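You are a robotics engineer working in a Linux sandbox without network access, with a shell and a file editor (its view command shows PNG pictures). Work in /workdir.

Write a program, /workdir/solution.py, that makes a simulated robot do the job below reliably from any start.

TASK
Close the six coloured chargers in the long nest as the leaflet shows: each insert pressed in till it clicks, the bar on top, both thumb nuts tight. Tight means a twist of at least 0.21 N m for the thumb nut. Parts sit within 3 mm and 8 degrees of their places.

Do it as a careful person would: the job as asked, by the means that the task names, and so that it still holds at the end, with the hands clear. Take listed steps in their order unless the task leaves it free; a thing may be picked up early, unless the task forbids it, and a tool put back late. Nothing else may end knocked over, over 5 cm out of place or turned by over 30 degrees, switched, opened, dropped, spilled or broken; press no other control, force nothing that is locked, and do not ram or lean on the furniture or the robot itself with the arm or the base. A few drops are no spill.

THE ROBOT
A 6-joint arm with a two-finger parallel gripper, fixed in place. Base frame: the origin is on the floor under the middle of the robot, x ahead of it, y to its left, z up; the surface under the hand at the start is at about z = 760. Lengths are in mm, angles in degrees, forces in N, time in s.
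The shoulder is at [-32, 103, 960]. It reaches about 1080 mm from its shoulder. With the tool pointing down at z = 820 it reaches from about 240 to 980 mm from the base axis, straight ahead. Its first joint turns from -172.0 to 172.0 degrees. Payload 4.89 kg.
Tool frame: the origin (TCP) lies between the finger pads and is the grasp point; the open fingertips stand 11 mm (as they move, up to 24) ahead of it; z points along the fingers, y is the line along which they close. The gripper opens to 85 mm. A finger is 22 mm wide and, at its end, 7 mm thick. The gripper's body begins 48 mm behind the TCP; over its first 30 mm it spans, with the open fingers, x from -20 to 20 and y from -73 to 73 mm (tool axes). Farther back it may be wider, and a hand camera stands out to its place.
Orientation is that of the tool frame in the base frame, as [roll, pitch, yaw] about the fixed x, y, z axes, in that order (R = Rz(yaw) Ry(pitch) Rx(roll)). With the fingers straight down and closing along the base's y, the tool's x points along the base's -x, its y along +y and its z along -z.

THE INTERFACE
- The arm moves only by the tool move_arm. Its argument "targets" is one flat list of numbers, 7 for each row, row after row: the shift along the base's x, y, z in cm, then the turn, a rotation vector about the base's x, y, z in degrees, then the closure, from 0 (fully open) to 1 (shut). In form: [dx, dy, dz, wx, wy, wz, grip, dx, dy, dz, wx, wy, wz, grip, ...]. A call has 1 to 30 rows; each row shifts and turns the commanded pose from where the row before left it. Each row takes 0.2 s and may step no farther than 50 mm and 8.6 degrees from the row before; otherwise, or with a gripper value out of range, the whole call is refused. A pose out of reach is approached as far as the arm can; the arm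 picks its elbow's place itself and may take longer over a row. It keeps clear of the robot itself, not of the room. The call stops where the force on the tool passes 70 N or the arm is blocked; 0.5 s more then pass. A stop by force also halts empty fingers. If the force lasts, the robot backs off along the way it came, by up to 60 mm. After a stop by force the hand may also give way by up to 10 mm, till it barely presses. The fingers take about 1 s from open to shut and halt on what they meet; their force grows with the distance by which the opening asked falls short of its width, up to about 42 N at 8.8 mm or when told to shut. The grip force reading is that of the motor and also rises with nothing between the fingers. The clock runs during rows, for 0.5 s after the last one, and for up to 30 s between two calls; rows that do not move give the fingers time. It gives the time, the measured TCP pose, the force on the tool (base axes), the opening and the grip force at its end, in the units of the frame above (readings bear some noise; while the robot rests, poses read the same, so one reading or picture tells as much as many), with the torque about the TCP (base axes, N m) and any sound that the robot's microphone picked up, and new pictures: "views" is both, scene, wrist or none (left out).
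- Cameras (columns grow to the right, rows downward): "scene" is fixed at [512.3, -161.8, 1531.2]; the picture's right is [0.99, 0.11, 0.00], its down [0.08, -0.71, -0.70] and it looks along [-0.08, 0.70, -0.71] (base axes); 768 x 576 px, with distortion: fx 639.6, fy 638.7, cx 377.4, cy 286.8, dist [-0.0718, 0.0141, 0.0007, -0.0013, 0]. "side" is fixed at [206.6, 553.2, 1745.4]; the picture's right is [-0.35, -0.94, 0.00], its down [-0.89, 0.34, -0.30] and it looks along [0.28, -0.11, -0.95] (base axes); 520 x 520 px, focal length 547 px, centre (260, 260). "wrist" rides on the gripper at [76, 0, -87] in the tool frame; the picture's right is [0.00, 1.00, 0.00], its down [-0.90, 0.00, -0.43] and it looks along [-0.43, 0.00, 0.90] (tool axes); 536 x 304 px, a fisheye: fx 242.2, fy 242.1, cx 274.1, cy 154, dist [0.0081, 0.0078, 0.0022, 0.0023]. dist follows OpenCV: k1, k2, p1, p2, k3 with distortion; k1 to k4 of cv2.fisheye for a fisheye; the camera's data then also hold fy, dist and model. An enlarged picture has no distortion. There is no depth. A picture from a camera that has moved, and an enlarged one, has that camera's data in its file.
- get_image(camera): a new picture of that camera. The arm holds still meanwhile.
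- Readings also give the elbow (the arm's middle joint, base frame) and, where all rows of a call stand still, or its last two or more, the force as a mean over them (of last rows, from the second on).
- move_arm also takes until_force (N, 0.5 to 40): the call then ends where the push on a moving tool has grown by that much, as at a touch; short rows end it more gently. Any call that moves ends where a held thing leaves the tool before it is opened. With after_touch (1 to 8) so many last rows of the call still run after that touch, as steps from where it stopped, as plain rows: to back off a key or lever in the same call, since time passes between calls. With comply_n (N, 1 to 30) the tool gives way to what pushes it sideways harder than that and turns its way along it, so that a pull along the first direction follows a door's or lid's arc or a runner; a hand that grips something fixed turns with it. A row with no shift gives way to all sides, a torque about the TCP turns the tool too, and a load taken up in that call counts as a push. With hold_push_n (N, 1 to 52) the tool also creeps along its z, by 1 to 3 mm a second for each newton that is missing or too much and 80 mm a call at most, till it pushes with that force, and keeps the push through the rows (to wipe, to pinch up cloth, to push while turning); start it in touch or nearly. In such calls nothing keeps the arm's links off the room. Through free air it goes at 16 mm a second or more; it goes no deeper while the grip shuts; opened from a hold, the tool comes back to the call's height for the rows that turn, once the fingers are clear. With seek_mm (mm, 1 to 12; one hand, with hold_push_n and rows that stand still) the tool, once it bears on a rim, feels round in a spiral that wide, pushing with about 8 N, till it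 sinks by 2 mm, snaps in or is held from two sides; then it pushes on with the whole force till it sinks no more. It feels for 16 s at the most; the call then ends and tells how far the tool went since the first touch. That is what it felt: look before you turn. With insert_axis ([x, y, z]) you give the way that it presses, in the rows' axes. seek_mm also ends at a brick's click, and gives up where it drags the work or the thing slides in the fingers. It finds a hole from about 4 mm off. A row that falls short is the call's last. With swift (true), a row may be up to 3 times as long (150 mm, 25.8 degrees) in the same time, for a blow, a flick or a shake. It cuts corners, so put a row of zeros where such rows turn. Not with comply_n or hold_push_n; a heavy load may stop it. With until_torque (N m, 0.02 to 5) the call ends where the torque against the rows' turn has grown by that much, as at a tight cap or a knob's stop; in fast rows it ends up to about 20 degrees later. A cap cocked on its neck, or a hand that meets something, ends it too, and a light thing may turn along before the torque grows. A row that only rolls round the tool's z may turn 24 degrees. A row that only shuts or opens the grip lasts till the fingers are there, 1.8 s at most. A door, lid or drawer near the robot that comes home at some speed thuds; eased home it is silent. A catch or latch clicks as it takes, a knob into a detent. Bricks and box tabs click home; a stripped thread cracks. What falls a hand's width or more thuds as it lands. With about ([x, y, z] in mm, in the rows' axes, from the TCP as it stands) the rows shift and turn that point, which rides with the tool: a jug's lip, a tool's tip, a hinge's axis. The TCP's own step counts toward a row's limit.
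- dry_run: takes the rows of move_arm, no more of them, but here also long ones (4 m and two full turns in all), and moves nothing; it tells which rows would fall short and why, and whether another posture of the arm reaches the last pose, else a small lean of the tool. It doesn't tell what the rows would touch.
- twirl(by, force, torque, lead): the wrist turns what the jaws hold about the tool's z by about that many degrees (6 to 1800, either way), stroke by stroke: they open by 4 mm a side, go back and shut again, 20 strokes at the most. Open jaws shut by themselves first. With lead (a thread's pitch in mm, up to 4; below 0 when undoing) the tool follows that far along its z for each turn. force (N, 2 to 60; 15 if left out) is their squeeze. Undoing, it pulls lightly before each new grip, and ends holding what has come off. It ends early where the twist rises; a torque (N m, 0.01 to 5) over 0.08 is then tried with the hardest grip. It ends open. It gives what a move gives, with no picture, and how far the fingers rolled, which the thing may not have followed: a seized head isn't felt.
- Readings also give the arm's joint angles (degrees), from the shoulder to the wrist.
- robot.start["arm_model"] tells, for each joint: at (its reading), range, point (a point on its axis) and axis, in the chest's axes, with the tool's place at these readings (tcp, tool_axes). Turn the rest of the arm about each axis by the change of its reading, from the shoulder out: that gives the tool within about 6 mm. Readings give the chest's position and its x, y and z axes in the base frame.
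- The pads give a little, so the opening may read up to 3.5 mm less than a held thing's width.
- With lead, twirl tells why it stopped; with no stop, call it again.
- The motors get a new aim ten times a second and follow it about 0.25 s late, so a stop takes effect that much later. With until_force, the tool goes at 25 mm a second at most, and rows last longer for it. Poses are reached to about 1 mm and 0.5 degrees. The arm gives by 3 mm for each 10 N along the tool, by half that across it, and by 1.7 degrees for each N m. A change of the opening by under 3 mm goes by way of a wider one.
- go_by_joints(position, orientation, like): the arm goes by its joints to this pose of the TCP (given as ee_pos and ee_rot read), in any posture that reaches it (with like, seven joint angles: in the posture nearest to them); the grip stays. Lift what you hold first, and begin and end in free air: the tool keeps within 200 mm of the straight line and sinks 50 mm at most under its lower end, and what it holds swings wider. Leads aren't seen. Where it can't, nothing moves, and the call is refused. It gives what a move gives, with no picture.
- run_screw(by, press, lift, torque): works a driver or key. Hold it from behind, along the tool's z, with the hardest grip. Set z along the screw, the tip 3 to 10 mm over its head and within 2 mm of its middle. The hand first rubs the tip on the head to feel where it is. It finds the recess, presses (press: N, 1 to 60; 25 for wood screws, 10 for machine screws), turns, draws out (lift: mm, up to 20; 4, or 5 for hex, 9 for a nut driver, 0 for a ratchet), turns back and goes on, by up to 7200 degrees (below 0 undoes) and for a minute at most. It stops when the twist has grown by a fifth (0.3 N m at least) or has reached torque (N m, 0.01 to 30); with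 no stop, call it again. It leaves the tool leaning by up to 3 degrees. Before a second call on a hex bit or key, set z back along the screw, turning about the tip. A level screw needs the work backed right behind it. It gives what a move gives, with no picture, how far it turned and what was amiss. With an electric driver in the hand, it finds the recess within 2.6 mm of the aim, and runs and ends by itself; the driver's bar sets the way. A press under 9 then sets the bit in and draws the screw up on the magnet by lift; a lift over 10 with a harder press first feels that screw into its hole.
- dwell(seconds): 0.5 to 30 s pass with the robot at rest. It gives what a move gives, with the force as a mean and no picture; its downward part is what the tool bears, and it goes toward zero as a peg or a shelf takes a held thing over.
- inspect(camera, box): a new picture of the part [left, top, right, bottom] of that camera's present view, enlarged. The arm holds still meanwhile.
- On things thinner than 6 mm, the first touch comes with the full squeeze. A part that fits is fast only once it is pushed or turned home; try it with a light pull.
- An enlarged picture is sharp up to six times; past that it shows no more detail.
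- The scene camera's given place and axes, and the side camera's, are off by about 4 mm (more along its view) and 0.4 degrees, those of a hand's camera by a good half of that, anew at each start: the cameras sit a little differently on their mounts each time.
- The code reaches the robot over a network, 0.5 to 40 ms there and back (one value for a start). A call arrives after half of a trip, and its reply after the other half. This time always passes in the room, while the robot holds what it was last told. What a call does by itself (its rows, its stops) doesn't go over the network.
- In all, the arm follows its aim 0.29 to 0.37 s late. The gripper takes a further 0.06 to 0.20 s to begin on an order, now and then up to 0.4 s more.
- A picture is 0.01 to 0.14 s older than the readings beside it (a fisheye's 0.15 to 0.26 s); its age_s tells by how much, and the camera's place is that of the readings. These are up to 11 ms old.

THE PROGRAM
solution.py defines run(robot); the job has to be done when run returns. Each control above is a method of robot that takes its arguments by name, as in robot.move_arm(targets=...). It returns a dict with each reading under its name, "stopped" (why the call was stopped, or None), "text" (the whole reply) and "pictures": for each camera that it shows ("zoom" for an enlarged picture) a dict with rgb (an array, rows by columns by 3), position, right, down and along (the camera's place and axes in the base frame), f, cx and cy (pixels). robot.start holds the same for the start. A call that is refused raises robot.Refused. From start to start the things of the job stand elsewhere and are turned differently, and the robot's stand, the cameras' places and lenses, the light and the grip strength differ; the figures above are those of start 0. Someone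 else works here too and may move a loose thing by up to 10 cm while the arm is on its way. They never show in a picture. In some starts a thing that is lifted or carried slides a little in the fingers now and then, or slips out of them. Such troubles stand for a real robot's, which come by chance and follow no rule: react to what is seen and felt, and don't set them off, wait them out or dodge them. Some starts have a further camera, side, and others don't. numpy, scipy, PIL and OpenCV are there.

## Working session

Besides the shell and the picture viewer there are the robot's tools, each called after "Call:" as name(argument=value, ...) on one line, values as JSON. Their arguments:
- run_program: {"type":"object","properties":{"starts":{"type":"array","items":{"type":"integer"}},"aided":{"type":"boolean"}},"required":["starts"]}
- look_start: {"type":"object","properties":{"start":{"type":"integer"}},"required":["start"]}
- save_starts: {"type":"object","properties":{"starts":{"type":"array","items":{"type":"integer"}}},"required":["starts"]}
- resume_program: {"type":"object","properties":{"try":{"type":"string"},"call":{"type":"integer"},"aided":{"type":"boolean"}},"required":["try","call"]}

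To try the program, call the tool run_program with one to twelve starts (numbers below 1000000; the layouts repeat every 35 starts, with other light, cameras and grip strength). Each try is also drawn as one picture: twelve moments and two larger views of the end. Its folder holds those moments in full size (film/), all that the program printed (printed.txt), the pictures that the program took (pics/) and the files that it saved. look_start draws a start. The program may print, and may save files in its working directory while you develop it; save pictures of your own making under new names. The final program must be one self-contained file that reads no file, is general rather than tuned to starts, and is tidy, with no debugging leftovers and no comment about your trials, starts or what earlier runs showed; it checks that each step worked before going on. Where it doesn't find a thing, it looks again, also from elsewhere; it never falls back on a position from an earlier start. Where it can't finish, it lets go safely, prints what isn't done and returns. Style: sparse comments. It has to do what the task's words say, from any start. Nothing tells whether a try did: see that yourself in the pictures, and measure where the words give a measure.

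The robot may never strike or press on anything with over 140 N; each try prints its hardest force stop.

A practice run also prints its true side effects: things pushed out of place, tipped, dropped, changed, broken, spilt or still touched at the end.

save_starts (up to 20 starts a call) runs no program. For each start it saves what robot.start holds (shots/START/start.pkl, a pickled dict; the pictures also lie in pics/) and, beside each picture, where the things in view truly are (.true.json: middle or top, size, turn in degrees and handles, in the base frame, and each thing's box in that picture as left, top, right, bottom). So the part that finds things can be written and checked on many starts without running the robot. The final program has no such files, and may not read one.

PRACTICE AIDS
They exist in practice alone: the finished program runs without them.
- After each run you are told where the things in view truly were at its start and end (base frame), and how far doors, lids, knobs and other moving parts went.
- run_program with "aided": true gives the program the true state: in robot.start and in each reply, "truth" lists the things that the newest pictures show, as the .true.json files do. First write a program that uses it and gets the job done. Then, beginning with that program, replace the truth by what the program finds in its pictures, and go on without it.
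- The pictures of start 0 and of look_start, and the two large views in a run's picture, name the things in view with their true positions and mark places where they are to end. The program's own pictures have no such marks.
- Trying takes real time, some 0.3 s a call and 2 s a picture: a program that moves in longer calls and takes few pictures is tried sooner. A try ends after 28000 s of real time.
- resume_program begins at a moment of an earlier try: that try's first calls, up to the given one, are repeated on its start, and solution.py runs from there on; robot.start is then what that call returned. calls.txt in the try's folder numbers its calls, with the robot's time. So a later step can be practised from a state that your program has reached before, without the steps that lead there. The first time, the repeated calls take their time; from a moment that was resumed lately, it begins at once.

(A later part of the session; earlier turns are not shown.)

```bash
cd /workdir && cat src/c_view.py src/d_fit.py
```

```text
# ---------------------------------------------------------------- shapes

TINTS = {'pale': (190, 190, 195), 'dark': (55, 55, 55), 'green': (45, 115, 70), 'brass': (200, 165, 85),
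         'red': (165, 45, 40), 'yellow': (200, 165, 35), 'blue': (45, 90, 170)}
TONES = list(TINTS)
LOG_TINTS = np.log(np.array(list(TINTS.values())) + 10.0)
BRIGHTER = unit([1, 1, 1])
AGAINST_ANY = unit(LOG_TINTS - LOG_TINTS.mean(1, keepdims=True))
AGAINST_ANY[:4] = BRIGHTER, unit([0, -1, -0.5]), unit([-0.3, 1, 0.2]), unit([1, 0.7, 0])


def rounded(length, width, radius=0.0, at=(0, 0), facets=6):
    """Corners of a rounded rectangle, anticlockwise."""
    corners = []
    for k, sign in enumerate(((1, 1), (-1, 1), (-1, -1), (1, -1))):
        t = np.radians(90 * k + np.linspace(0, 90, facets + 1))
        corners += list(np.multiply(sign, [length / 2 - radius, width / 2 - radius])
                        + radius * np.stack([np.cos(t), np.sin(t)], 1))
    corners = np.array(corners)
    return corners[norm(corners - np.roll(corners, 1, 0)) > 1e-6] + at


def lifted(xy, z):
    return np.c_[xy, np.broadcast_to(z, len(xy))]


def box_planes(low, high, T=UPRIGHT):
    return np.c_[np.r_[np.eye(3), -np.eye(3)], np.r_[-np.array(high), low]] @ inv(T)


def blocked(planes, points, eye):
    """Which points a convex body hides from the eye."""
    near, far = points @ planes[:, :3].T + planes[:, 3] + 0.2, planes[:, :3] @ eye + planes[:, 3] + 0.2
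    crossing = near / (near - far + 1e-9)
    enter = np.where(near > 0, np.where(far > 0, 2, crossing), 0).max(1)
    return enter < np.where((far > 0) & (near <= 0), crossing, 1).min(1)


class Shape:
    """Convex blocks, with sample points on their edges and coloured faces."""

    def __init__(self, name, pitch=2.0):
        self.name, self.pitch = name, pitch
        self.blocks, self.corners = [], np.zeros((0, 3))
        self.edges, self.spots = np.zeros((0, 21)), np.zeros((0, 7))

    def add_edge(self, points, along, face, out, other, tones, sharp, T):
        """An edge between a face and the other one that lies beyond it, towards `out`."""
        one, two = (TONES.index(tone) for tone in tones)
        change = unit(LOG_TINTS[one] - LOG_TINTS[two]) if one != two else BRIGHTER
        columns = [apply(T, points)] + [np.asarray(v, float) @ T[:3, :3].T for v in (along, face, out, other)]
        columns += [change, [one, two, sharp]]
        self.edges = np.r_[self.edges, np.hstack([np.broadcast_to(c, points.shape) for c in columns])]

    def add_spots(self, points, normal, tone, T):
        normal = np.broadcast_to(np.asarray(normal) @ T[:3, :3].T, points.shape)
        self.spots = np.r_[self.spots, np.c_[apply(T, points), normal, np.full(len(points), TONES.index(tone))]]

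    def around(self, outline):
        steps = np.roll(outline, -1, 0) - outline
        ends = np.cumsum(norm(steps))
        count = max(8, int(ends[-1] / self.pitch))
        s = (np.arange(count) + 0.5) / count * ends[-1]
        k = np.searchsorted(ends, s)
        along = lifted(unit(steps[k]), 0)
        return outline[k] + steps[k] - along[:, :2] * (ends[k] - s)[:, None], along, np.cross(along, UP)

    def within(self, outline, margin=1.0):
        low, high = outline.min(0) + margin, outline.max(0) - margin
        step = min(1.7 * self.pitch, np.sqrt(np.prod(high - low) / 12))
        points = grid(*(np.linspace(a, b, max(2, int((b - a) / step) + 1)) for a, b in zip(low, high)))
        contour = outline.astype(np.float32)
        return points[[cv2.pointPolygonTest(contour, tuple(p), True) > margin - 0.01 for p in points]]

    def prism(self, outline, bottom, top, tone, side=None, T=UPRIGHT, sharp=True, ends=2):
        side = side or tone
        xy, along, out = self.around(outline)
        for z, face in ((top, UP), (bottom, -UP))[:ends]:
            self.add_edge(lifted(xy, z), along, face, out, out, (tone, side), sharp, T)
            self.add_spots(lifted(self.within(outline), z), face, tone, T)
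        normals = np.cross(lifted(unit(np.roll(outline, -1, 0) - outline), 0), UP)
        levels = np.linspace(bottom, top, 2 * max(1, int((top - bottom) / self.pitch)) + 1)[1::2]
        for corner, before, after in zip(outline, np.roll(normals, 1, 0), normals):
            self.add_edge(lifted([corner] * len(levels), levels), UP, before, np.cross(UP, before), after,
                          (side, side), False, T)
        for z in levels[::2]:
            self.add_spots(lifted(xy[::2], z), out[::2], side, T)
        walls = np.c_[normals, -dot(normals[:, :2], outline)]
        self.blocks.append(np.r_[walls, [[0, 0, 1, -top], [0, 0, -1, bottom]]] @ inv(T))
        self.corners = np.r_[self.corners, apply(T, np.r_[lifted(outline, bottom), lifted(outline, top)])]
        return self

    def patch(self, outline, z, tone, ground, T=UPRIGHT, filled=True):
        """A flat mark or opening on a face."""
        xy, along, out = self.around(outline)
        self.add_edge(lifted(xy, z), along, UP, -out, UP, (ground, tone), True, T)
        contour, local = outline.astype(np.float32), apply(inv(T), self.spots[:, :3])
        self.spots = self.spots[[abs(p[2] - z) > 0.5 or cv2.pointPolygonTest(contour, tuple(p[:2]), True) < -0.8
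                                 for p in local]]
        if filled:
            self.add_spots(lifted(self.within(outline), z), UP, tone, T)
        return self

    @property
    def bounds(self):
        return self.corners.min(0), self.corners.max(0)

    @property
    def middle(self):
        return np.mean(self.bounds, 0)

    def contours(self, eye):
        """Edges that show from the eye: point, direction, way out, expected change of colour inwards."""
        point, along, face, out, other, change, (one, two, sharp) = (*np.split(self.edges[:, :18], 6, 1),
                                                                     self.edges[:, 18:].astype(int).T)
        sight = unit(eye - point)
        front, beyond = dot(face, sight) > 0, dot(other, sight) > 0
        crease = front & beyond
        wide = np.minimum(dot(face, sight), dot(other, sight)) > 0.15
        keep = np.where(crease, (sharp > 0) & wide, front | beyond)
        keep |= crease & ~wide & (sharp > 0) & (dot(face, sight) > 0.3)
        change = np.where((crease & wide)[:, None], change, AGAINST_ANY[np.where(front, one, two)])
        keep[keep] = ~self.hides(point[keep], eye)
        return point[keep], along[keep], np.where(front[:, None], out, face)[keep], change[keep]

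    def faces(self, eye):
        point, normal, tone = self.spots[:, :3], self.spots[:, 3:6], self.spots[:, 6].astype(int)
        keep = dot(normal, unit(eye - point)) > 0.25
        keep[keep] = ~self.hides(point[keep], eye)
        return point[keep], tone[keep]

    def hides(self, points, eye):
        return np.any([blocked(planes, points, eye) for planes in self.blocks], 0)


def casing_shape(colour):
    shape = Shape(colour + ' casing').prism(rounded(39.3, 20.4, 10.2), -38, 0, colour)
    shape.corners = np.r_[shape.corners, lifted(rounded(14, 6), -57)]
    shape.blocks.append(box_planes((-7, -3, -57), (7, 3, -38)))
    return shape.patch(rounded(36.3, 17.5, 8.75), 0, colour, colour)


def insert_shape():
    """Origin on the cap; the yellow transformer faces +y, the green board -y."""
    shape = Shape('insert').prism(rounded(37, 15.9, 7.95), -2.9, 0, 'pale', sharp=False)
    shape.patch(rounded(12, 4.8), 0, 'dark', 'pale', filled=False)
    shape.prism(rounded(29.4, 12.5), -35.3, -2.9, 'dark', sharp=False, ends=0)
    shape.prism(rounded(33, 13.3), -36.6, -35.3, 'green', sharp=False)
    shape.patch(rounded(12.8, 12.4, at=(-2.05, 22.75)), 6.25, 'yellow', 'dark', rot('x', -90))
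    shape.patch(rounded(27, 31, at=(0, -19)), 6.25, 'green', 'dark', rot('x', 90))
    shape.corners = np.r_[shape.corners, [[-11, 0, -39.5]]]
    return shape


def nut_shape():
    """The knurl mirrors its surroundings, so only the flat faces count as brass."""
    shape = Shape('thumb nut').prism(rounded(29.2, 29.2, 14.6), -11, 0, 'brass', 'dark')
    shape.prism(rounded(16, 16, 8), -16, -11, 'brass', 'dark')
    shape.spots = shape.spots[np.abs(shape.spots[:, 5]) > 0.5]
    for z, T in ((0, UPRIGHT), (16, rot('x', 180))):
        shape.patch(rounded(9.2, 9.2, 4.6), z, 'dark', 'brass', T, filled=False)
    return shape


def bar_shape():
    shape = Shape('bar', 3.0).prism(rounded(320, 26), -12, 0, 'pale')
    for x in (-STUD, STUD):
        shape.patch(rounded(10, 10, 5, (x, 0)), 0, 'dark', 'pale', filled=False)
    return shape


def nest_shape():
    shape = Shape('nest', 4.0).prism(rounded(330, 70, 4, facets=2), -NEST_HEIGHT, 0, 'pale', 'dark')
    shape.edges, shape.spots = shape.edges[shape.edges[:, 2] > -1], shape.spots[shape.spots[:, 2] > -1]
    for x in POCKETS:
        shape.patch(rounded(24.5, 43.3, 12.25, (x, 0)), 0, 'pale', 'pale', filled=False)
    for x in (-STUD, STUD):
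        shape.blocks += [box_planes((x - 9, -9, 0), (x + 9, 9, 28)), box_planes((x - 5, -5, 0), (x + 5, 5, 52))]
    return shape


def tray_shape():
    shape = Shape('tray', 8.0).prism(rounded(350, 200, 10, facets=2), -TRAY_HEIGHT, 0, 'dark')
    for x in 46 * (np.arange(6) - 2.5):
        shape.patch(rounded(15, 34, at=(x, 0)), 0, 'dark', 'dark', filled=False)
        shape.patch(rounded(22, 41, at=(x, -66)), 0, 'dark', 'dark', filled=False)
    return shape


NEST_HEIGHT, TRAY_HEIGHT, STUD, STUD_HEIGHT = 41.0, 28.0, 142.0, 51.0
POCKETS = 38.0 * (np.arange(6) - 2.5)
ORDER = ('blue', 'red', 'yellow', 'yellow', 'blue', 'red')
CASINGS = {colour: casing_shape(colour) for colour in ORDER}
INSERT, NUT, BAR, NEST, TRAY = insert_shape(), nut_shape(), bar_shape(), nest_shape(), tray_shape()
LEAFLET = Shape('leaflet', 8.0).prism(rounded(420, 297, at=(0, 148.5)), -3, 0, 'pale')
SCREW_MACHINE = Shape('screw machine', 200.0).prism(rounded(400, 1000, at=(610, 0)), -TRAY_HEIGHT, 450, 'pale')


class Thing:
    def __init__(self, shape, pose):
        self.shape, self.pose, self.score = shape, pose, 1.0

    @property
    def middle(self):
        return apply(self.pose, self.shape.middle)

    @property
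    def corners(self):
        return apply(self.pose, self.shape.corners)

    def hides(self, points, eye):
        back = inv(self.pose)
        return self.shape.hides(apply(back, points), apply(back, eye))


def finger_boxes(opening):
    tip, gap = tip_ahead(opening), opening / 2
    boxes = [((-11, gap, tip - 38), (11, gap + 7, tip)), ((-9, gap, tip - 38), (9, gap + 13, tip - 6)),
             ((-14, gap + 1, tip - 60), (14, gap + 27, tip - 38)), ((-20, 0, -95), (20, 60 + gap / 3, -52))]
    return boxes + [((low[0], -high[1], low[2]), (high[0], -low[1], high[2])) for low, high in boxes]


# ---------------------------------------------------------------- pictures

class Mount:
    """A camera's error of place, shared by its pictures."""

    def __init__(self):
        self.error = np.eye(4)


def ramp(x, low, high):
    return np.clip((x - low) / (high - low), 0, 1)


def likeness(rgb):
    """How well colours pass for each of the tones."""
    r, g, b = np.moveaxis(np.log(rgb + 10.0), -1, 0)
    light = rgb.max(-1)
    grey = ramp(np.maximum(np.abs(r - g), np.abs(g - b)), 0.4, 0.2)
    golden = ramp(r - g, -0.25, -0.1) * ramp(r - g, 0.55, 0.35)
    glare = 0.7 * ramp(rgb[..., :2].min(-1), 185, 220)
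    return np.stack([grey * ramp(light, 60, 130), ramp(g - r, 0.45, 0.2) * ramp(r - b, 0.5, 0.3) * ramp(light, 160, 110),
                     ramp(g - r, 0.1, 0.3) * ramp(g - b, -0.05, 0.08),
                     np.maximum(golden * ramp(r - b, 0.25, 0.45), glare), ramp(r - g, 0.3, 0.55),
                     np.maximum(golden * ramp(g - b, 0.25, 0.6), glare * ramp(g, 5.45, 5.55) / 2),
                     ramp(b - r, 0.25, 0.5) * ramp(b - g, 0.05, 0.2)], -1)


class View:
    def __init__(self, picture, mount, tool=None, opening=0.0):
        self.rgb, self.mount = picture['rgb'], mount
        self.fingers = [box_planes(np.subtract(low, 1), np.add(high, 1), tool) for low, high in finger_boxes(opening + 3)
                        if tool is not None]
        u, _, vt = np.linalg.svd(np.stack([picture['right'], picture['down'], picture['along']], 1))
        self.given = frame(picture['position'])
        self.given[:3, :3] = u @ vt
        self.focal = np.array([picture['f'], picture.get('fy', picture['f'])])
        self.centre = np.array([picture['cx'], picture['cy']])
        self.model, self.dist = picture.get('model'), picture.get('dist')
        self.size = np.array(self.rgb.shape[1::-1])

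    @property
    def camera(self):
        return self.given @ self.mount.error

    def pixels(self, local):
        xy = local[..., :2] / np.maximum(local[..., 2:], 1.0)
        if self.model == 'fisheye':
            r = norm(xy)[..., None] + 1e-9
            t = np.arctan(r)
            xy = xy / r * t * (1 + sum(k * t ** (2 * i + 2) for i, k in enumerate(self.dist)))
        elif self.model:
            r2 = np.minimum(dot(xy, xy), 2.0)[..., None]
            xy = xy * (1 + self.dist[0] * r2 + self.dist[1] * r2 ** 2)
        return xy * self.focal + self.centre

    def project(self, points):
        camera = self.camera
        return self.pixels((points - place(camera)) @ camera[:3, :3])

    def scale(self, point):
        """Pixels per mm."""
        return self.focal[0] / norm(point - place(self.camera))

    def holds(self, points, border=3):
        uv = self.project(points)
        return np.all((uv > border) & (uv < self.size - 1 - border), -1)

    def shows(self, points, others=()):
        seen, eye = self.holds(points), place(self.camera)
        for planes in self.fingers:
            seen[seen] = ~blocked(planes, points[seen], eye)
        for thing in others:
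            seen[seen] = ~thing.hides(points[seen], eye)
        return seen

    def colours(self, uv):
        uv = np.asarray(uv, np.float32)
        return cv2.remap(self.rgb, uv[..., 0], uv[..., 1], cv2.INTER_LINEAR,
                         borderMode=cv2.BORDER_REPLICATE).astype(np.float32)
# ---------------------------------------------------------------- fitting shapes to pictures

PROFILE = np.linspace(-1, 1, 41)


def edge_strength(step, change):
    """Steps of log colour, weighed against the expected change."""
    size = np.maximum(dot(step, change), 0.3 * norm(step))
    return size ** 2 / (size ** 2 + 0.2 ** 2)


def neighbours(thing, others):
    """The things that can stand in front of this one."""
    def radius(t):
        return norm(t.shape.corners - t.shape.middle).max()
    return [t for t in others if t is not thing and norm(t.middle - thing.middle) < radius(t) + radius(thing) + 25]


def trace(thing, view, others, reach):
    """The thing's visible edges, and the picture's edge strength across each, out to `reach` mm."""
    points, along, out, change = thing.shape.contours(apply(inv(thing.pose), place(view.camera)))
    points, along, out = apply(thing.pose, points), along @ thing.pose[:3, :3].T, out @ thing.pose[:3, :3].T
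    seen = view.shows(points, others) & (norm(np.cross(along, unit(points - place(view.camera)))) > 0.25)
    if seen.sum() < 6:
        return None
    points, along, out, change = points[seen], along[seen], out[seen], change[seen]
    uv, scale = view.project(points), view.scale(points.mean(0))
    along = unit(view.project(points + 0.1 * along) - uv)
    across = along[:, ::-1] * [1, -1]
    across *= np.where(dot(across, view.project(points + 0.1 * out) - uv) > 0, 1, -1)[:, None]
    step = reach * scale * (PROFILE[1] - PROFILE[0])
    span = max(1, int(round(1.8 / step)))
    offsets = step * np.arange(-(len(PROFILE) // 2) - span, len(PROFILE) // 2 + span + 1)
    line = uv[:, None] + offsets[:, None] * across[:, None]
    rgb = (view.colours(line + 0.8 * along[:, None]) + view.colours(line - 0.8 * along[:, None])) / 2
    slope = norm(ndimage.gaussian_filter1d(rgb, max(0.6, 0.7 / step), axis=1, order=1, mode='nearest')) + 1e-3
    crest = (slope / ndimage.maximum_filter1d(slope, 2 * span + 1, axis=1))[:, span:-span] ** 4
    logs = np.log(rgb + 10)
    return points, across / scale, crest * edge_strength(logs[:, :-2 * span] - logs[:, 2 * span:], change[:, None]), scale


def motions(points, basis):
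    """How points move for small shifts (mm) and turns (degrees) of a frame."""
    axes = basis[:3, :3].T[:, None]
    return np.concatenate([np.broadcast_to(axes, (3, *points.shape)), np.radians(np.cross(axes, points - place(basis)))])


def best_sample(strength, weight, slopes, reach, spread, rounds=4, count=400):
    """A wide random search for the small motion that puts the most edges on edges."""
    random = np.random.default_rng(0)
    rows, centre, width = np.arange(len(strength)), np.zeros(len(spread)), spread
    for blur in np.geomspace(3, 1, rounds):
        soft = np.pad(ndimage.gaussian_filter1d(ndimage.maximum_filter1d(strength, int(blur) | 1, axis=1), blur, axis=1)
                      * weight[:, None], ((0, 0), (1, 1)), mode='mean')
        tries = centre + width * random.standard_normal((count, len(spread)))
        tries[0] = centre
        index = np.clip((tries @ slopes.T / reach + 1) * (len(PROFILE) // 2) + 1.5, 0, len(PROFILE) + 1).astype(int)
        merit = soft[rows, index].sum(1) / weight.sum() - 0.002 * np.sum((tries / spread) ** 2, 1)
        best = tries[np.argsort(-merit)[:count // 25]]
        centre, width = best[:4].mean(0), 1.2 * best.std(0)
    return centre


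def fit(thing, views, others=(), spread=(2, 2, 2, 3, 3, 3), basis=None, reaches=(4.0, 2.0), mount=None):
    """Moves the thing until its edges lie on those in the views; can also correct the camera's mount."""
    basis = frame(thing.middle) if basis is None else basis
    spread = np.r_[spread, [2.5, 2.5, 2.5, 0.3, 0.3, 0.3] if mount else []] + 1e-3
    others, moved = neighbours(thing, others), np.zeros(len(spread))
    for level, reach in enumerate(reaches):
        strength, weight, slopes = [], [], []
        for view in views:
            traced = trace(thing, view, others, reach)
            if traced:
                points, across, values, scale = traced
                moves = motions(points, basis)
                if mount:
                    moves = np.r_[moves, -motions(points, view.camera) * (view.mount is mount)]
                slopes.append(dot(view.project(points + 0.1 * moves) - view.project(points), across).T / 0.1)
                strength.append(values)
                weight.append(np.full(len(points), min(scale, 5.0)))
        if not strength:
            break
        strength, weight, slopes = np.concatenate(strength), np.concatenate(weight), np.concatenate(slopes)
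        change = best_sample(strength, weight, slopes, reach, spread) if level == 0 else np.zeros(len(spread))
        for width in reach * np.geomspace(0.2, 0.1, 6):
            gap = reach * PROFILE - (slopes @ change)[:, None]
            pull = strength ** 2 * np.exp(-0.5 * (gap / width) ** 2)
            trust = 0.1 * weight ** 2 * pull.max(1)
            target = (pull * gap).sum(1) / (pull.sum(1) + 1e-6)
            change += np.linalg.solve(slopes.T @ (trust[:, None] * slopes) + np.diag(spread ** -2.0),
                                      slopes.T @ (trust * target) - (moved + change) / spread ** 2)
        moved += change
        thing.pose = basis @ frame(change[:3], change[3:6]) @ inv(basis) @ thing.pose
        if mount:
            mount.error = mount.error @ frame(change[6:9], change[9:])
    return thing


def rating(thing, views, others=(), doubt=10):
    """The share of the thing's visible edges that the views bear out, times that of its colours."""
    others = neighbours(thing, others)
    edges, tones = np.zeros(2), np.zeros((len(TONES), 2))
    for view in views:
        scale = view.scale(thing.middle)
        traced = trace(thing, view, others, 2 * (0.25 + 0.9 / scale))
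        if not traced:
            continue
        edges += scale * np.array([traced[2][:, np.abs(PROFILE) <= 0.5].max(1).sum(), len(traced[2])])
        points, tone = thing.shape.faces(apply(inv(thing.pose), place(view.camera)))
        points = apply(thing.pose, points)
        seen = view.shows(points, others)
        if seen.any():
            alike = likeness(view.colours(view.project(points[seen])[None])[0])[np.arange(seen.sum()), tone[seen]]
            np.add.at(tones, tone[seen], scale * np.c_[alike, np.ones(len(alike))])
    weight = np.sqrt(tones[:, 1])
    return edges[0] / (edges[1] + doubt) * (weight @ (tones[:, 0] / (tones[:, 1] + 1e-6))) / (weight.sum() + 1e-6)


class Plan:
    """A picture redrawn as seen from above on a level plane, for matching top views of shapes."""

    def __init__(self, view, centre, half, cell):
        self.view, self.centre, self.cell = view, centre, cell
        self.count = int(half / cell)
        steps = cell * np.arange(-self.count, self.count + 1)
        points = centre + lifted(grid(steps, steps), 0)
        size = (len(steps), len(steps))
        blur = 0.4 * cell * view.scale(centre)
        uv = view.project(points).reshape(*size, 2).astype(np.float32)
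        rgb = cv2.remap(cv2.GaussianBlur(view.rgb, (0, 0), blur), uv[..., 0], uv[..., 1], cv2.INTER_LINEAR,
                        borderMode=cv2.BORDER_REPLICATE).astype(np.float32)
        coarse = points.reshape(*size, 3)[4::8, 4::8]
        free = view.shows(coarse.reshape(-1, 3)) | ~view.holds(coarse.reshape(-1, 3))
        self.valid = view.holds(points).reshape(size) & (cv2.resize(np.uint8(free.reshape(coarse.shape[:2])), size) > 0)
        self.tones = likeness(rgb)
        self.slopes = np.stack(np.gradient(np.log(rgb + 10), axis=(0, 1))) * 2.5
        self.layers = {}

    def layer(self, key):
        if key not in self.layers:
            if isinstance(key, int):
                values = self.tones[..., key]
            else:
                turn = np.radians(22.5 * key[0])
                inwards = -(np.cos(turn) * self.slopes[0] + np.sin(turn) * self.slopes[1]) @ np.float32(key[1:])
                sideways = (np.sin(turn) * self.slopes[0] - np.cos(turn) * self.slopes[1]) @ np.float32(key[1:])
                size = np.maximum(inwards - 1.5 * np.abs(sideways), 0) ** 2
                values = cv2.dilate(np.float32(size / (size + 0.15 ** 2)), np.ones((3, 3), np.uint8))
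            values = np.pad(np.where(self.valid, values * 100, 20).astype(np.uint16), 80, constant_values=20)
            self.layers[key] = [[values[i::2, j::2].copy() for j in (0, 1)] for i in (0, 1)]
        return self.layers[key]

    def tally(self, points, keys):
        total = np.zeros((self.count, self.count), np.uint16)
        for (i, j), key in zip(np.rint(points[:, :2] / self.cell).astype(int) + 80, keys):
            total += self.layer(key)[i % 2][j % 2][i // 2:i // 2 + self.count, j // 2:j // 2 + self.count]
        return total / np.float32(100 * len(points))

    def matches(self, shape, rest, yaws, count, least):
        """Likely poses of a shape that rests as given, with its top in this plane."""
        eye = apply(inv(rest), 1e4 * UP)
        (points, _, out, change), (spots, tone) = shape.contours(eye), shape.faces(eye)
        top = apply(rest, shape.corners)[:, 2].max()
        middle = np.r_[apply(rest, shape.middle)[:2], top]
        some, few = slice(None, None, len(points) // 60 + 1), slice(None, None, len(spots) // 30 + 1)
        best, best_yaw = np.zeros((2, self.count, self.count), np.float32)
        for yaw in yaws:
            T = rot('z', yaw) @ frame(-middle) @ rest
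            sectors = np.rint(heading(out[some] @ T[:3, :3].T) / 22.5).astype(int) % 16
            score = self.tally(apply(T, points[some]), [(s, *c) for s, c in zip(sectors, change[some].round(2))])
            score *= self.tally(apply(T, spots[few]), tone[few].tolist())
            best_yaw[score > best] = yaw
            best = np.maximum(best, score)
        peaks = np.argwhere((best == ndimage.maximum_filter(best, 7)) & (best > least))
        peaks = sorted(map(tuple, peaks), key=lambda p: -best[p])[:count]
        return [(best[p], frame(self.centre + self.cell * np.r_[2 * np.array(p) - self.count, 0])
                 @ rot('z', best_yaw[p]) @ frame(-middle) @ rest) for p in peaks]


def best_fit(shape, poses, views, others, spread, reaches=(4.0, 2.0), enough=1.0):
    """Fits from each starting pose until one is good enough: (rating, thing)."""
    best = (-1.0, None)
    for pose in poses:
        thing = fit(Thing(shape, pose), views, others, spread, reaches=reaches)
        if shape is INSERT:
            thing = max((thing, Thing(shape, thing.pose @ rot('z', 180))), key=lambda t: rating(t, views, others))
        best = max(best, (rating(thing, views, others), thing), key=first)
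        if best[0] > enough:
            break
    return best
```

```bash
cd /workdir && cat src/e_find.py src/f_space.py
```

```text
# ---------------------------------------------------------------- finding things

HALF_TURN, FULL_TURN = np.arange(0, 180, 10), np.arange(0, 360, 10)


def ways_to_rest(shape):
    """Attitude, yaws to try, and the height of the top over the bench for a part on bench, tray or nest."""
    if shape is INSERT:
        return [(UPRIGHT, HALF_TURN, (38, 49, 68))] + [(rot('x', turn), FULL_TURN, (16.5, 44.5, 57.5)) for turn in (87, -87)]
    if shape is NUT:
        return [(UPRIGHT, [0], (16, 42, 57))]
    return [(UPRIGHT, HALF_TURN, (57, 62, 65)), (rot('x', 90), FULL_TURN, (20.4, 48.4, 61.4))]


def on_level(view, point, z):
    eye = place(view.camera)
    return eye + (point - eye) * (z - eye[2]) / (point[2] - eye[2])


def aimed_at(view, z):
    camera = view.camera
    return on_level(view, apply(camera, np.r_[(view.size / 2 - view.centre) / view.focal, 1]), z)


def covers(thing, point, margin=0.0):
    local, corners = apply(inv(thing.pose), point)[..., :2], thing.shape.corners[:, :2]
    return np.all((local > corners.min(0) - margin) & (local < corners.max(0) + margin), -1)


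def find_large(shape, height, views, half, others=()):
    """The best match for the tray, the nest or the bar, with its rating."""
    cell = 2.5 if shape is BAR else 3.5
    yaws = np.arange(0, 360 if shape is TRAY else 180, 2.5)
    found = []
    for view in views:
        plan = Plan(view, aimed_at(view, height), half, cell)
        for _, pose in plan.matches(shape, UPRIGHT, yaws, 3, 0.1):
            thing = fit(Thing(shape, pose), [view], others, (6, 6, 0, 0, 0, 1.5), reaches=(14, 7))
            found.append((rating(thing, [view], others), thing))
    return max(found, key=first, default=(0.0, None))


def find_bar(views, bench, others):
    """The bar, as a list of at most one (rating, thing)."""
    guess = find_large(BAR, bench + TRAY_HEIGHT + 10, views, 220)[1]
    if not guess:
        return []
    levels = [bench + 12, bench + TRAY_HEIGHT + 11, bench + NEST_HEIGHT + 12]
    slid = [raised(guess.pose, z - guess.pose[2, 3]) for z in levels]
    guess = best_fit(BAR, slid, views, others, (4, 4, 4, 1, 2, 2), (14, 5))[1]
    slid = sorted(guess.pose @ shift(span(150, 3)), key=lambda pose: -rating(Thing(BAR, pose), views, others))
    return [best_fit(BAR, slid[:2], views, others, (2, 2, 2, 1, 0.5, 1))]


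def sticker_seen(nest, views):
    """How yellow the middle of the nest's -y wall looks, along all of the sticker's length."""
    points = apply(nest, grid(span(34, 2), [-35], [-12, -21.5]))
    shares = [likeness(view.colours(view.project(points)[None])[0])[:, TONES.index('yellow')] * view.shows(points)
              for view in views if apply(inv(nest), place(view.camera))[1] < -70]
    return np.median(np.max(shares, 0)) if shares else 0.0


def fit_leaflet(leaflet, views, spread, reaches):
    """Fits the paper's outline, with the printed lines closed over."""
    views = [copy.copy(view) for view in views]
    for view in views:
        view.rgb = cv2.morphologyEx(view.rgb, cv2.MORPH_CLOSE, np.ones((5, 5), np.uint8))
    return fit(leaflet, views, (), (spread, spread, 0, 1, 0, spread / 6), leaflet.pose @ rot('x', -60), reaches)


def better_flip(thing, views, others):
    turned = Thing(thing.shape, thing.pose @ rot('z', 180))
    return max((thing, turned), key=lambda t: rating(t, views, others))


def find_parts(shapes, views, bench, tray, nest, others):
    """Candidates for the loose parts, best first, as (rating, thing)."""
    guesses = []
    for view in views:
        half = 0.55 * view.size[0] / view.scale(aimed_at(view, bench))
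        plans = [Plan(view, aimed_at(view, bench + height), half, 1.0) for height in (17, 48)]
        for shape in shapes:
            for rest, yaws, tops in ways_to_rest(shape):
                plan = plans[rest is UPRIGHT]
                for score, pose in plan.matches(shape, rest, yaws, 8 if rest is UPRIGHT else 4, 0.3):
                    top = np.r_[apply(pose, shape.middle)[:2], plan.centre[2]]
                    for support, height in enumerate(tops):
                        at = on_level(view, top, bench + height)
                        if support == (2 if covers(nest, at, -3) else 1 if covers(tray, at, -6) else 0):
                            guesses.append((score, Thing(shape, frame(at - top) @ pose)))
    found, tried = [], []
    for _, thing in sorted(guesses, key=lambda g: -g[0]):
        if any(t.shape is thing.shape and norm(t.middle - thing.middle) < 7
               and (thing.shape is NUT or angle(axis(t.pose, 'z'), axis(thing.pose, 'z')) < 25) for t in tried):
            continue
        tried.append(Thing(thing.shape, thing.pose))
        near = [view for view in views if view.holds(thing.middle, -10)]
        standing = thing.shape is INSERT and axis(thing.pose, 'z')[2] > 0.5
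        tilt = 12 if standing else 3
        fit(thing, near, others, (2, 2, 2, tilt, tilt, 0 if thing.shape is NUT else 4), frame(place(thing.pose)) if standing
            else None, (5, 3))
        if standing:
            thing = better_flip(thing, near, others)
        found.append((rating(thing, near, others), thing))
    kept = []
    for score, thing in sorted(found, key=lambda f: -f[0]):
        if score > 0.25 and all(norm(thing.middle - t.middle) > 17 for _, t in kept):
            kept.append((score, thing))
    return kept
# ---------------------------------------------------------------- free space

class Relief:
    """Heights over the bench, in cells of 1 mm, of all that the arm has to keep clear of."""
    SIZE = 1040

    def __init__(self, origin, heights=None):
        self.origin, self.grown = origin, {}
        self.heights = np.zeros((self.SIZE, self.SIZE), np.int16) if heights is None else heights.astype(np.int16)

    def plus(self, things):
        relief = Relief(self.origin, self.heights)
        for thing in things:
            corners = thing.corners[:, :2] - self.origin[:2]
            low, high = np.clip([corners.min(0), corners.max(0) + 2], 0, self.SIZE).astype(int)
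            window = relief.heights[low[0]:high[0], low[1]:high[1]]
            cells = grid(*map(np.arange, low, high)).astype(np.float32)
            for planes in thing.shape.blocks:
                planes = np.float32(planes @ inv(thing.pose) @ frame(self.origin))
                slope = np.where(np.abs(planes[:, 2]) < 1e-4, np.float32(1e-4), planes[:, 2])
                levels = -(planes[:, :2] @ cells.T + planes[:, 3:]) / slope[:, None]
                top, bottom = levels[slope > 0].min(0), levels[slope < 0].max(0)
                window[:] = np.maximum(window, np.where(top > bottom, np.clip(top + 0.5, 0, 999), 0).reshape(window.shape))
        return relief

    def minus(self, thing, margin):
        """Without the low clutter that was this thing."""
        near = cv2.dilate(Relief(self.origin).plus([thing]).heights, np.ones((2 * margin + 1,) * 2, np.uint8)) > 0
        return Relief(self.origin, np.where(near & (self.heights < 50), 0, self.heights))

    def under(self, points, margin=0):
        """The height of the highest thing within the margin of each point."""
        if margin not in self.grown:
            square = int(0.42 * margin)
            heights = cv2.dilate(self.heights, np.ones((2 * square + 1,) * 2, np.uint8))
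            self.grown[margin] = cv2.dilate(heights, cv2.getStructuringElement(cv2.MORPH_CROSS, (3, 3)),
                                            iterations=margin - square)
        cells = np.clip(points[..., :2] - self.origin[:2] + 0.5, 0, self.SIZE - 1).astype(np.int32)
        return self.grown[margin][cells[..., 0], cells[..., 1]]

    def overlap(self, points, margin=0, over=0.0):
        """How far each set of points has to rise to be clear."""
        heights = self.under(points, margin)
        return (heights + over * (heights > 0) + self.origin[2] - points[..., 2]).max(-1)


def ground_seen(view, things, bench):
    """For each pixel, the height down to which its ray is free; 255 where it meets something unknown."""
    logs = np.log(cv2.GaussianBlur(view.rgb, (0, 0), 1.0).astype(np.float32) + 10)
    green = logs[..., 1] - logs[..., 0] - 0.5 * np.maximum(logs[..., 2] - logs[..., 1], 0)
    busy = norm(np.concatenate(np.gradient(logs, axis=(0, 1)), -1)) > 0.13
    strange = cv2.morphologyEx(np.uint8((green < 0.17) | busy), cv2.MORPH_CLOSE, np.ones((7, 7), np.uint8))
    ground = 255 * strange
    for thing in things:
        if np.all(apply(inv(view.camera), thing.corners)[:, 2] > 20):
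            hull = cv2.convexHull(np.int32(view.project(thing.corners)))
            top = 0 if thing.shape is LEAFLET else int(np.clip(thing.corners[:, 2].max() - bench, 0, 254))
            cv2.polylines(cv2.fillConvexPoly(ground, hull, top), [hull], True, top, 11)
    return ground


def clutter(origin, views, things, step=4):
    """The relief of the other things on the bench: what no view shows to be empty."""
    cells = np.arange(0, Relief.SIZE, step) + step // 2
    floor = origin + lifted(grid(cells, cells), 0)
    grounds = [ground_seen(view, things, origin[2]) for view in views]
    heights = np.zeros(len(floor), np.uint8)
    for level in range(4, 45, 6):
        left, met = np.arange(len(floor)), np.zeros(len(floor), bool)
        for view, ground in zip(views, grounds):
            points = floor[left] + level * UP
            seen = view.shows(points)
            u, v = view.project(points[seen]).astype(int).T
            met[left[seen]] |= ground[v, u] == 255
            seen[seen] = ground[v, u] < level
            left = left[~seen]
        heights[left[met[left]]] = level + 3
    for thing in things:
        if thing.shape in (TRAY, NEST):
            heights[covers(thing, floor, 14)] = 0
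    heights = ndimage.grey_opening(heights.reshape(len(cells), -1), 2)
    return Relief(origin, np.kron(heights, np.ones((step, step), np.uint8))[:Relief.SIZE, :Relief.SIZE])
```

```bash
cd /workdir && cat src/g_grasp.py src/h_cell.py
```

```text
# ---------------------------------------------------------------- grasps

LEANS = np.arange(-16.5, 17, 1.5)
HOVER, RELEASE = 28.0, 6.5


def box_points(low, high, pitch):
    points = grid(*(np.linspace(a, b, int(np.ceil((b - a) / pitch)) + 1) for a, b in zip(low, high)))
    return points[np.any((points == low) | (points == high), 1)]


def finger_points(opening):
    back = np.arange(6, 39, 4)
    points = np.r_[grid([-9, -4.5, 0, 4.5, 9], [0, 3.5, 7], [0]), grid([-11, 11], [0, 7], [3, *back]),
                   grid([-9, 0, 9], [13], back), box_points((-14, 1, 38), (14, 27, 60), 9.5)]
    points = points * [1, 1, -1] + [0, opening / 2, tip_ahead(opening)]
    return np.r_[points, points * [1, -1, 1]]


HAND_POINTS = np.concatenate([box_points((-20, -72, -95), (20, 72, -55), 21), box_points((65, -16, -115), (97, 16, -84), 17),
                              box_points((-55, -25, -121), (-33, 25, -85), 19)]
                             + [lifted(rounded(86, 86, 43, facets=4), z) for z in range(-85, -190, -20)])


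def near_hand(relief, arm, poses):
    """A price for how near the gripper's body and the wrist come to things; infinite for a touch."""
    points, cost = apply(poses, HAND_POINTS), np.zeros(len(poses))
    for margin, over, price in ((10, 3, np.inf), (18, 10, 12)):
        cost[relief.overlap(points, margin) > -over] += price
    cost[relief.overlap(arm.wrist(place(poses), axis(poses, 'z'))[0], 65) > -75] = np.inf
    return cost


def near_fingers(relief, poses, opening):
    points, cost = apply(poses, finger_points(opening)), np.zeros(len(poses))
    for margin, over, price in ((1, -0.4, np.inf), (2, 0.8, 25), (4, 2, 8)):
        cost[relief.overlap(points, margin) > -over] += price
    return cost


def backed_off(pose, distance):
    """The pose moved up as steeply as the fingers' planes allow."""
    closing = axis(pose, 'y')
    return frame(distance * unit(UP - closing[..., 2:] * closing)) @ pose


class Sides:
    """Two opposite sides of a shape to grip it by, with the tool's pitches, depths and offsets there."""

    def __init__(self, closing, contact, width, pitches, depths, offsets=(0,), price=0.0, exact=True):
        self.closing, self.contact, self.width, self.exact = closing, np.array(contact, float), width, exact
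        flip, pitch, self.depth, offset = grid([0, 180], pitches, depths, offsets).T
        approach = -UP if abs(closing[2]) < 0.5 else Y
        square = frame(contact)
        square[:3, :3] = np.stack([np.cross(closing, approach), closing, approach], 1)
        self.tools = square @ rot('y', pitch) @ rot('z', flip) @ shift(offset, 0, self.depth - tip_ahead(width))
        self.prices = price + 2.5 * np.abs(self.depth - depths[0]) + np.abs(offset)

    def picks(self, part, relief, arm, leans):
        """Cost, tool in the part's frame, tool pose, opening and lean of each grasp that can take the part."""
        index, lean = grid(np.arange(len(self.tools)), leans).T
        index = index.astype(int)
        tools = self.tools[index]
        poses = part.pose @ about(self.contact, lean[:, None] * axis(tools, 'x')) @ tools
        tilt = angle(axis(poses, 'z'), -UP)
        cost = self.prices[index] + 0.3 * tilt + 4 * np.abs(lean) + 10 * ~arm.reaches(poses, 10)
        keep = (tilt < 62) & (np.abs(axis(poses, 'y')[:, 2]) < 0.55) & arm.reaches(poses)
        keep &= self.depth[index] - self.width / 2 * np.sin(np.radians(np.abs(lean))) > 1.9
        keep[keep] = relief.overlap(apply(poses[keep], finger_points(self.width)), 1) < 0.4
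        keep = np.flatnonzero(keep)[np.argsort(cost[keep])[:1500]]
        poses, openings = poses[keep], self.width + np.array([12, 8.5, 5.5])
        room = np.array([near_fingers(relief, poses, opening) + 5 * k for k, opening in enumerate(openings)])
        cost = cost[keep] + room.min(0) + near_hand(relief, arm, poses)
        opening, free = openings[room.argmin(0)], np.isfinite(cost)
        free &= relief.overlap(apply(backed_off(poses, HOVER), finger_points(openings[1])), 1) < 0
        return [column[free] for column in (cost, tools[keep], poses, opening, lean[keep])]

    def landing(self, poses, relief, arm, leeway):
        """A price for letting go at these tool poses, where the fingers may stop short by the leeway."""
        short = relief.overlap(apply(poses, finger_points(self.width + 3)))
        poses = raised(poses, np.maximum(short, 0))
        tilt = angle(axis(poses, 'z'), -UP)
        free = (short < leeway + 0.4) & (tilt < 62) & arm.reaches(poses) & arm.reaches(raised(poses, 50))
        cost = np.where(free, 0.3 * tilt + np.maximum(short, 0), np.inf)
        cost[free] += near_hand(relief, arm, poses[free])
        return cost


CASING_SIDES = [Sides(Y, (0, 0, -5), 20.4, span(40, 5), (8, 5, 3)),
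                Sides(X, (0, 0, -7), 37.5, span(90, 5), (7, 5.5, 4), span(5, 2.5), 15),
                Sides(UP, (0, 0, -28.5), 57.0, np.arange(0, 360, 10), (7, 5), span(3, 3), 30, exact=False)]
SIDES = {INSERT: [Sides(Y, (0, 0, -1.5), 16.0, span(35, 5), (5.5, 4, 2.5), span(5, 5)),
                  Sides(X, (0, 0, -1.5), 37.0, span(120, 5), (6, 5, 4), span(6, 3), 15),
                  Sides(X, (0, 0, -19), 29.6, np.r_[span(40, 10) - 90, span(40, 10) + 90], (5, 3, 2), exact=False),
                  Sides(UP, (0, 0, -19), 39.0, np.arange(0, 360, 10), (5, 3, 2), span(12, 3), 20, exact=False)],
         NUT: [Sides(axis(rot('z', yaw), 'x'), (0, 0, -4), 29.7, span(30, 5), (6, 4)) for yaw in range(0, 180, 30)],
         BAR: [Sides(Y, (0, 0, 0), 26.0, [0], (8.5, 7, 6, 5.5, 5, 4.5), span(20, 20))],
         **{shape: CASING_SIDES for shape in CASINGS.values()}}


class Grasp:
    def __init__(self, sides, cost, tool, pose, opening, lean):
        self.sides, self.cost, self.tool, self.pose, self.opening, self.lean = sides, cost, tool, pose, opening, lean

    def held(self, part, tool):
        """The part's pose in the hand once the pads have centred and squared it."""
        hold = inv(tool) @ part.pose
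        contact, closing = apply(hold, self.sides.contact), hold[:3, :3] @ self.sides.closing
        return shift(y=-contact[1]) @ about(contact, np.degrees(np.cross(closing, Y * np.sign(closing[1])))) @ hold


def seen_in_hand(part, sides, tool, view):
    """The held part as the view shows it. One view tells little of depth, so a slide has to be plain to count."""
    contact = apply(part.pose, sides.contact)
    basis = frame(contact - place(tool)) @ tool
    if part.shape is BAR:
        return fit(part, [view], (), (0, 0.2, 1, 0.5, 1, 0.3), basis, (4, 2, 1.2))
    sight = apply(inv(basis), place(view.camera))
    basis = basis @ rot('y', np.degrees(np.arctan2(sight[0], sight[2])))

    def tried(pose):
        thing = fit(Thing(part.shape, pose), [view], (), (1.2, 0.7, 0.01, 2.5, 3, 2.5), basis, (3, 1.5, 1.2))
        slide = inv(basis) @ thing.pose @ inv(part.pose) @ basis
        size = norm(place(slide) * [1, 0, 1]) ** 2 + norm(turn_of(slide)) ** 2 / 8
        return rating(thing, [view], doubt=400) - 0.01 * min(size / 1.3, size / 24 + 4.7), thing

    turns = [0, 14, -14] if sides.closing[0] and part.shape is not NUT else [0]
    found = [tried(basis @ shift(across) @ rot('y', pitch) @ inv(basis) @ part.pose @ rot('z', turn))
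             for across, pitch, turn in grid(span(5, 2.5), span(30, 15), turns)]
    for _, thing in sorted(found, key=first)[-3:]:
        found += [tried(frame(depth * axis(basis, 'z')) @ thing.pose) for depth in span(6, 1)]
    thing = max(found, key=first)[1]
    return thing if rating(thing, [view]) > 0.3 else part


def direct_grasp(part, places, relief, arm, failed=()):
    """The best grasp that both takes the part and puts it in one of the places: (grasp, index of the place)."""
    leeway = 15 if part.shape is INSERT else 0
    for leans in ([0], LEANS[np.abs(LEANS) <= 6]):
        plans = []
        for sides in (sides for sides in SIDES[part.shape] if sides.exact and failed.count(sides) < 2):
            cost, tools, *rest = sides.picks(part, relief, arm, leans)
            for index, target in enumerate(places if len(cost) else []):
                total = cost + sides.landing(target @ tools, relief, arm, leeway) + 30 * failed.count(sides)
                best = total.argmin()
                plans.append((Grasp(sides, total[best], tools[best], *(column[best] for column in rest)), index))
        plan = min(plans, key=lambda p: p[0].cost, default=None)
        if plan and np.isfinite(plan[0].cost):
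            return plan
    return None


def any_grasp(part, relief, arm, failed):
    for leans in ([0], LEANS):
        grasps = []
        for sides in SIDES[part.shape]:
            columns = sides.picks(part, relief, arm, leans)
            if len(columns[0]):
                grasps.append(Grasp(sides, *(column[columns[0].argmin()] for column in columns)))
        if grasps:
            return min(grasps, key=lambda grasp: grasp.cost + 60 * failed.count(grasp.sides))
    return None
# ---------------------------------------------------------------- looking

TILES = [(-200, -170), (-200, 70), (10, 70), (220, 70), (220, -170), (10, -170)]
OUTER_TILES = [(-110, -330), (-370, -260), (-370, -20), (330, -60), (330, -260), (110, -330)]
SURE = 0.42


class Cell:
    """What is known of the bench, and the ways to look at it."""

    def __init__(self, robot):
        self.robot, self.arm = robot, Arm(robot)
        self.mount = Mount()
        self.lens = View(robot.start['pictures']['wrist'], Mount())
        self.eye = inv(self.arm.pose) @ self.lens.given
        self.bench = BENCH
        self.tray = self.nest = self.leaflet = self.ground = self.held = None
        self.loose, self.fitted = [], {}

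    def things(self, without=None):
        known = [self.tray, self.nest, self.leaflet, *self.loose, *self.fitted.values()]
        return [thing for thing in known if thing and thing is not without and thing.score > SURE]

    def relief(self, without=None):
        return self.ground.plus([thing for thing in self.things(without) if thing is not self.leaflet])

    def walled(self, relief):
        return relief.plus([self.leaflet, Thing(SCREW_MACHINE, self.tray.pose)])

    def travel(self, goal, rest=0):
        """Goes up, over and down, and carries no higher than it must; raises if the arm is stopped."""
        arm, relief = self.arm, self.ground and self.relief()
        points = np.r_[HAND_POINTS, finger_points(arm.opening), finger_points(MAX_OPENING * (1 - arm.closure))]
        if self.held:
            points = np.r_[points, apply(self.held.pose, box_points(*self.held.shape.bounds, 10))]
        for height in range(110 if self.held else 180, 360, 12):
            over = [arm.eased(raised(T, max(0.0, self.bench + height - T[2, 3]))) for T in (arm.aim, goal)]
            way = apply(np.array(over[:1] + arm.path(*over, step=12)), points)
            if not relief or (relief.overlap(way, 14).max() < -12 and way[..., 2].min() > self.bench + 75):
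                break
        stopped = arm.move(*over, goal, rest=rest)
        if stopped:
            raise Trouble(stopped)

    def zoom(self, point, half):
        local = apply(inv(self.arm.pose @ self.eye), point)
        reach = np.clip(self.lens.focal[0] * np.arctan(half / norm(local)), 45, self.lens.size[1] / 2 - 1)
        middle = np.clip(self.lens.pixels(local), reach, self.lens.size - reach)
        reply = self.robot.inspect(camera='wrist', box=[int(v) for v in (*(middle - reach), *(middle + reach))])
        note(truth=reply.get('truth'))
        return View(reply['pictures']['zoom'], self.mount, self.arm.pose, self.arm.opening)

    def look(self, point, half, distance, toward=UP, subject=None):
        """A picture round the point, from as near to the given direction as reach and clear sight allow."""
        arm, focal, middle = self.arm, self.lens.focal[0], self.lens.centre[1]
        reach = max(45, focal * np.arctan(half / distance))
        rows = np.linspace(reach + 1, max(reach + 1, 172 - reach), 2)
        a, b, roll, row, scale = grid(span(1.2, 0.15), span(1.2, 0.15), span(165, 30), rows, [1, 1.25, 1.5]).T
        back = unit(unit(toward) + np.c_[a, b, 0 * a])
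        pitch = angle(axis(self.eye, 'z'), UP) - np.degrees((middle - row) / focal)
        poses = arm.pose_at(point + back * distance * scale[:, None], -back, roll) @ rot('y', pitch) @ frame(-place(self.eye))
        cost = (3 * angle(back, toward) + 200 * scale + angle(axis(poses, 'z'), -UP)
                + np.abs(arm.posture(poses)[1] - arm.posture(arm.aim)[1]) / 6)
        outline = apply(poses, np.r_[lifted(np.zeros((5, 2)), [20, -40, -100, -170, -240]), [place(self.eye)]])
        free = arm.reaches(poses, 10) & (outline[..., 2].min(1) > self.bench + (120 if self.ground else 300))
        if self.ground:
            relief = self.relief(subject)
            free &= relief.overlap(np.hstack([outline, arm.wrist(place(poses), axis(poses, 'z'))[0] - 60 * UP]), 85) < -15
            if subject:
                cost += 100 * (relief.overlap(point + back[:, None] * np.arange(10, 100, 4)[:, None], 6) > 0)
        if not free.any():
            return None
        self.travel(poses[np.where(free, cost, np.inf).argmin()], rest=2)
        return self.zoom(point, half)

    def looks(self, *wishes):
        return [view for view in (self.look(*wish) for wish in wishes) if view]

    def find_fixtures(self):
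        """Finds the tray, the nest and the leaflet from high above."""
        scene = View(self.robot.start['pictures']['scene'], Mount())
        aim, guess = aimed_at(scene, BENCH), find_large(TRAY, BENCH + TRAY_HEIGHT, [scene], 550)[1]
        centres = [guess.middle + 60 * unit(self.arm.base - guess.middle) * [1, 1, 0]] if guess else []
        centres += [aim + offset for offset in ((0, 0, 0), (250, 0, 0), (0, 250, 0), (-250, 0, 0), (0, -250, 0))]
        views, tray, nest = [], (0.0, None), (0.0, None)
        for centre in centres:
            for view in self.looks((centre, 320, 480)):
                views.append(view)
                tray = max(tray, find_large(TRAY, BENCH + TRAY_HEIGHT, [view], 350), key=first)
                nest = max(nest, find_large(NEST, BENCH + NEST_HEIGHT, [view], 350), key=first)
                note('fixtures', tray[0], nest[0], views=[view], things=[tray[1], nest[1]])
            if tray[0] > 0.33 and nest[0] > 0.6:
                break
        else:
            raise Trouble('the nest or the tray was not found')
        self.tray, self.nest = tray[1], nest[1]
        foot = self.tray.pose @ shift(45, 160, 1.5 - TRAY_HEIGHT)
        self.leaflet = fit_leaflet(Thing(LEAFLET, foot @ rot('x', 60)), views, 12, (25, 10, 4))
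        self.ground = self.walled(Relief(np.r_[place(self.tray.pose)[:2] - Relief.SIZE / 2, self.bench]))
        return views

    def measure_nest(self, overviews):
        """Fits the nest closely, with the hand camera's mount, and turns it so that its sticker is at -y."""
        nest = self.nest
        views = self.looks(*((apply(nest.pose, 70 * along * X), 110, 270, UP + 0.5 * across * axis(nest.pose, 'y'))
                             for along, across in ((-1, -1), (-1, 1), (1, 1), (1, -1))))
        fit(nest, views + overviews, (), (3, 3, 2, 0.2, 0.2, 1), reaches=(6, 3, 1.5, 1.5), mount=self.mount)
        sides = [sticker_seen(nest.pose @ rot('z', turn), views) for turn in (0, 180)]
        note('nest', place(nest.pose), rating(nest, views), sides, place(self.mount.error), views=views, things=[nest])
        if rating(nest, views) < 0.5 or max(sides) < 2 * min(sides) + 0.1:
            raise Trouble('the front of the nest was not made out')
        nest.pose = flat(*place(nest.pose), heading(axis(nest.pose, 'x')) + 180 * np.argmax(sides))
        self.bench = self.ground.origin[2] = nest.pose[2, 3] - NEST_HEIGHT

    def survey(self, shapes, wide=False):
        """Looks over the bench for the loose parts and for what else stands there."""
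        self.arm.ask(MAX_OPENING)
        views = self.looks(*((apply(self.tray.pose, np.r_[tile, -TRAY_HEIGHT]), 175, 420)
                             for tile in TILES + OUTER_TILES * wide))
        fit(self.tray, views, self.things(), (3, 3, 1, 0, 0, 1))
        fit_leaflet(self.leaflet, views, 4, (10, 4, 2))
        self.loose = []
        found = find_parts([shape for shape in shapes if shape is not BAR], views, self.bench, self.tray, self.nest,
                           self.things())
        found += find_bar(views, self.bench, self.things()) if BAR in shapes else []
        for score, part in found:
            part.score = score
            x, y, _ = apply(inv(self.tray.pose), part.middle)
            empty_pocket = (part.shape is INSERT and len(self.fitted) < len(ORDER) and covers(self.nest, part.middle)
                            and axis(part.pose, 'z')[2] > 0.5)
            known = any(thing.shape is part.shape and norm(thing.middle - part.middle) < 15 for thing in self.things())
            if abs(x) < 400 and y < 175 and not empty_pocket and not known:
                self.loose.append(part)
        self.ground = self.walled(clutter(self.ground.origin, views, self.things()))
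        note('survey', [(t.shape.name, round(t.score, 2), apply(inv(self.tray.pose), t.middle).round()) for t in self.loose],
             views=views, things=self.things())

    def study(self, part):
        """Fits a part closely from two sides; returns the views, or nothing if the part is not there."""
        across, unsure = unit(np.cross(axis(part.pose, 'x'), UP)), part.score <= SURE
        if part.shape is BAR:
            views = self.looks(*((apply(part.pose, 120 * side * X), 70, 250, UP + 0.3 * side * across) for side in (1, -1)))
        else:
            views = self.looks(*((part.middle, 45, 240, UP + 0.5 * side * across, part) for side in (1, -1)))
        turns = [(0, 0, 0)] + [size * way for size in (18, -18, 38, -38) for way in np.eye(3)] * (part.shape is not BAR)
        part.score, thing = best_fit(part.shape, part.pose @ about((0, 0, 0), turns), views, self.things(part),
                                     (2, 2, 2, 1, 0.5, 1) if part.shape is BAR else (2, 2, 2, 6, 6, 5), (5, 2.5, 1.3), 0.62)
        note('study', part.shape.name, part.score, thing.middle, angle(axis(thing.pose, 'z'), UP), views=views, things=[thing])
        if part.score < SURE:
            return []
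        part.pose = thing.pose
        if unsure:
            self.ground = self.ground.minus(part, 8)
        return views
```

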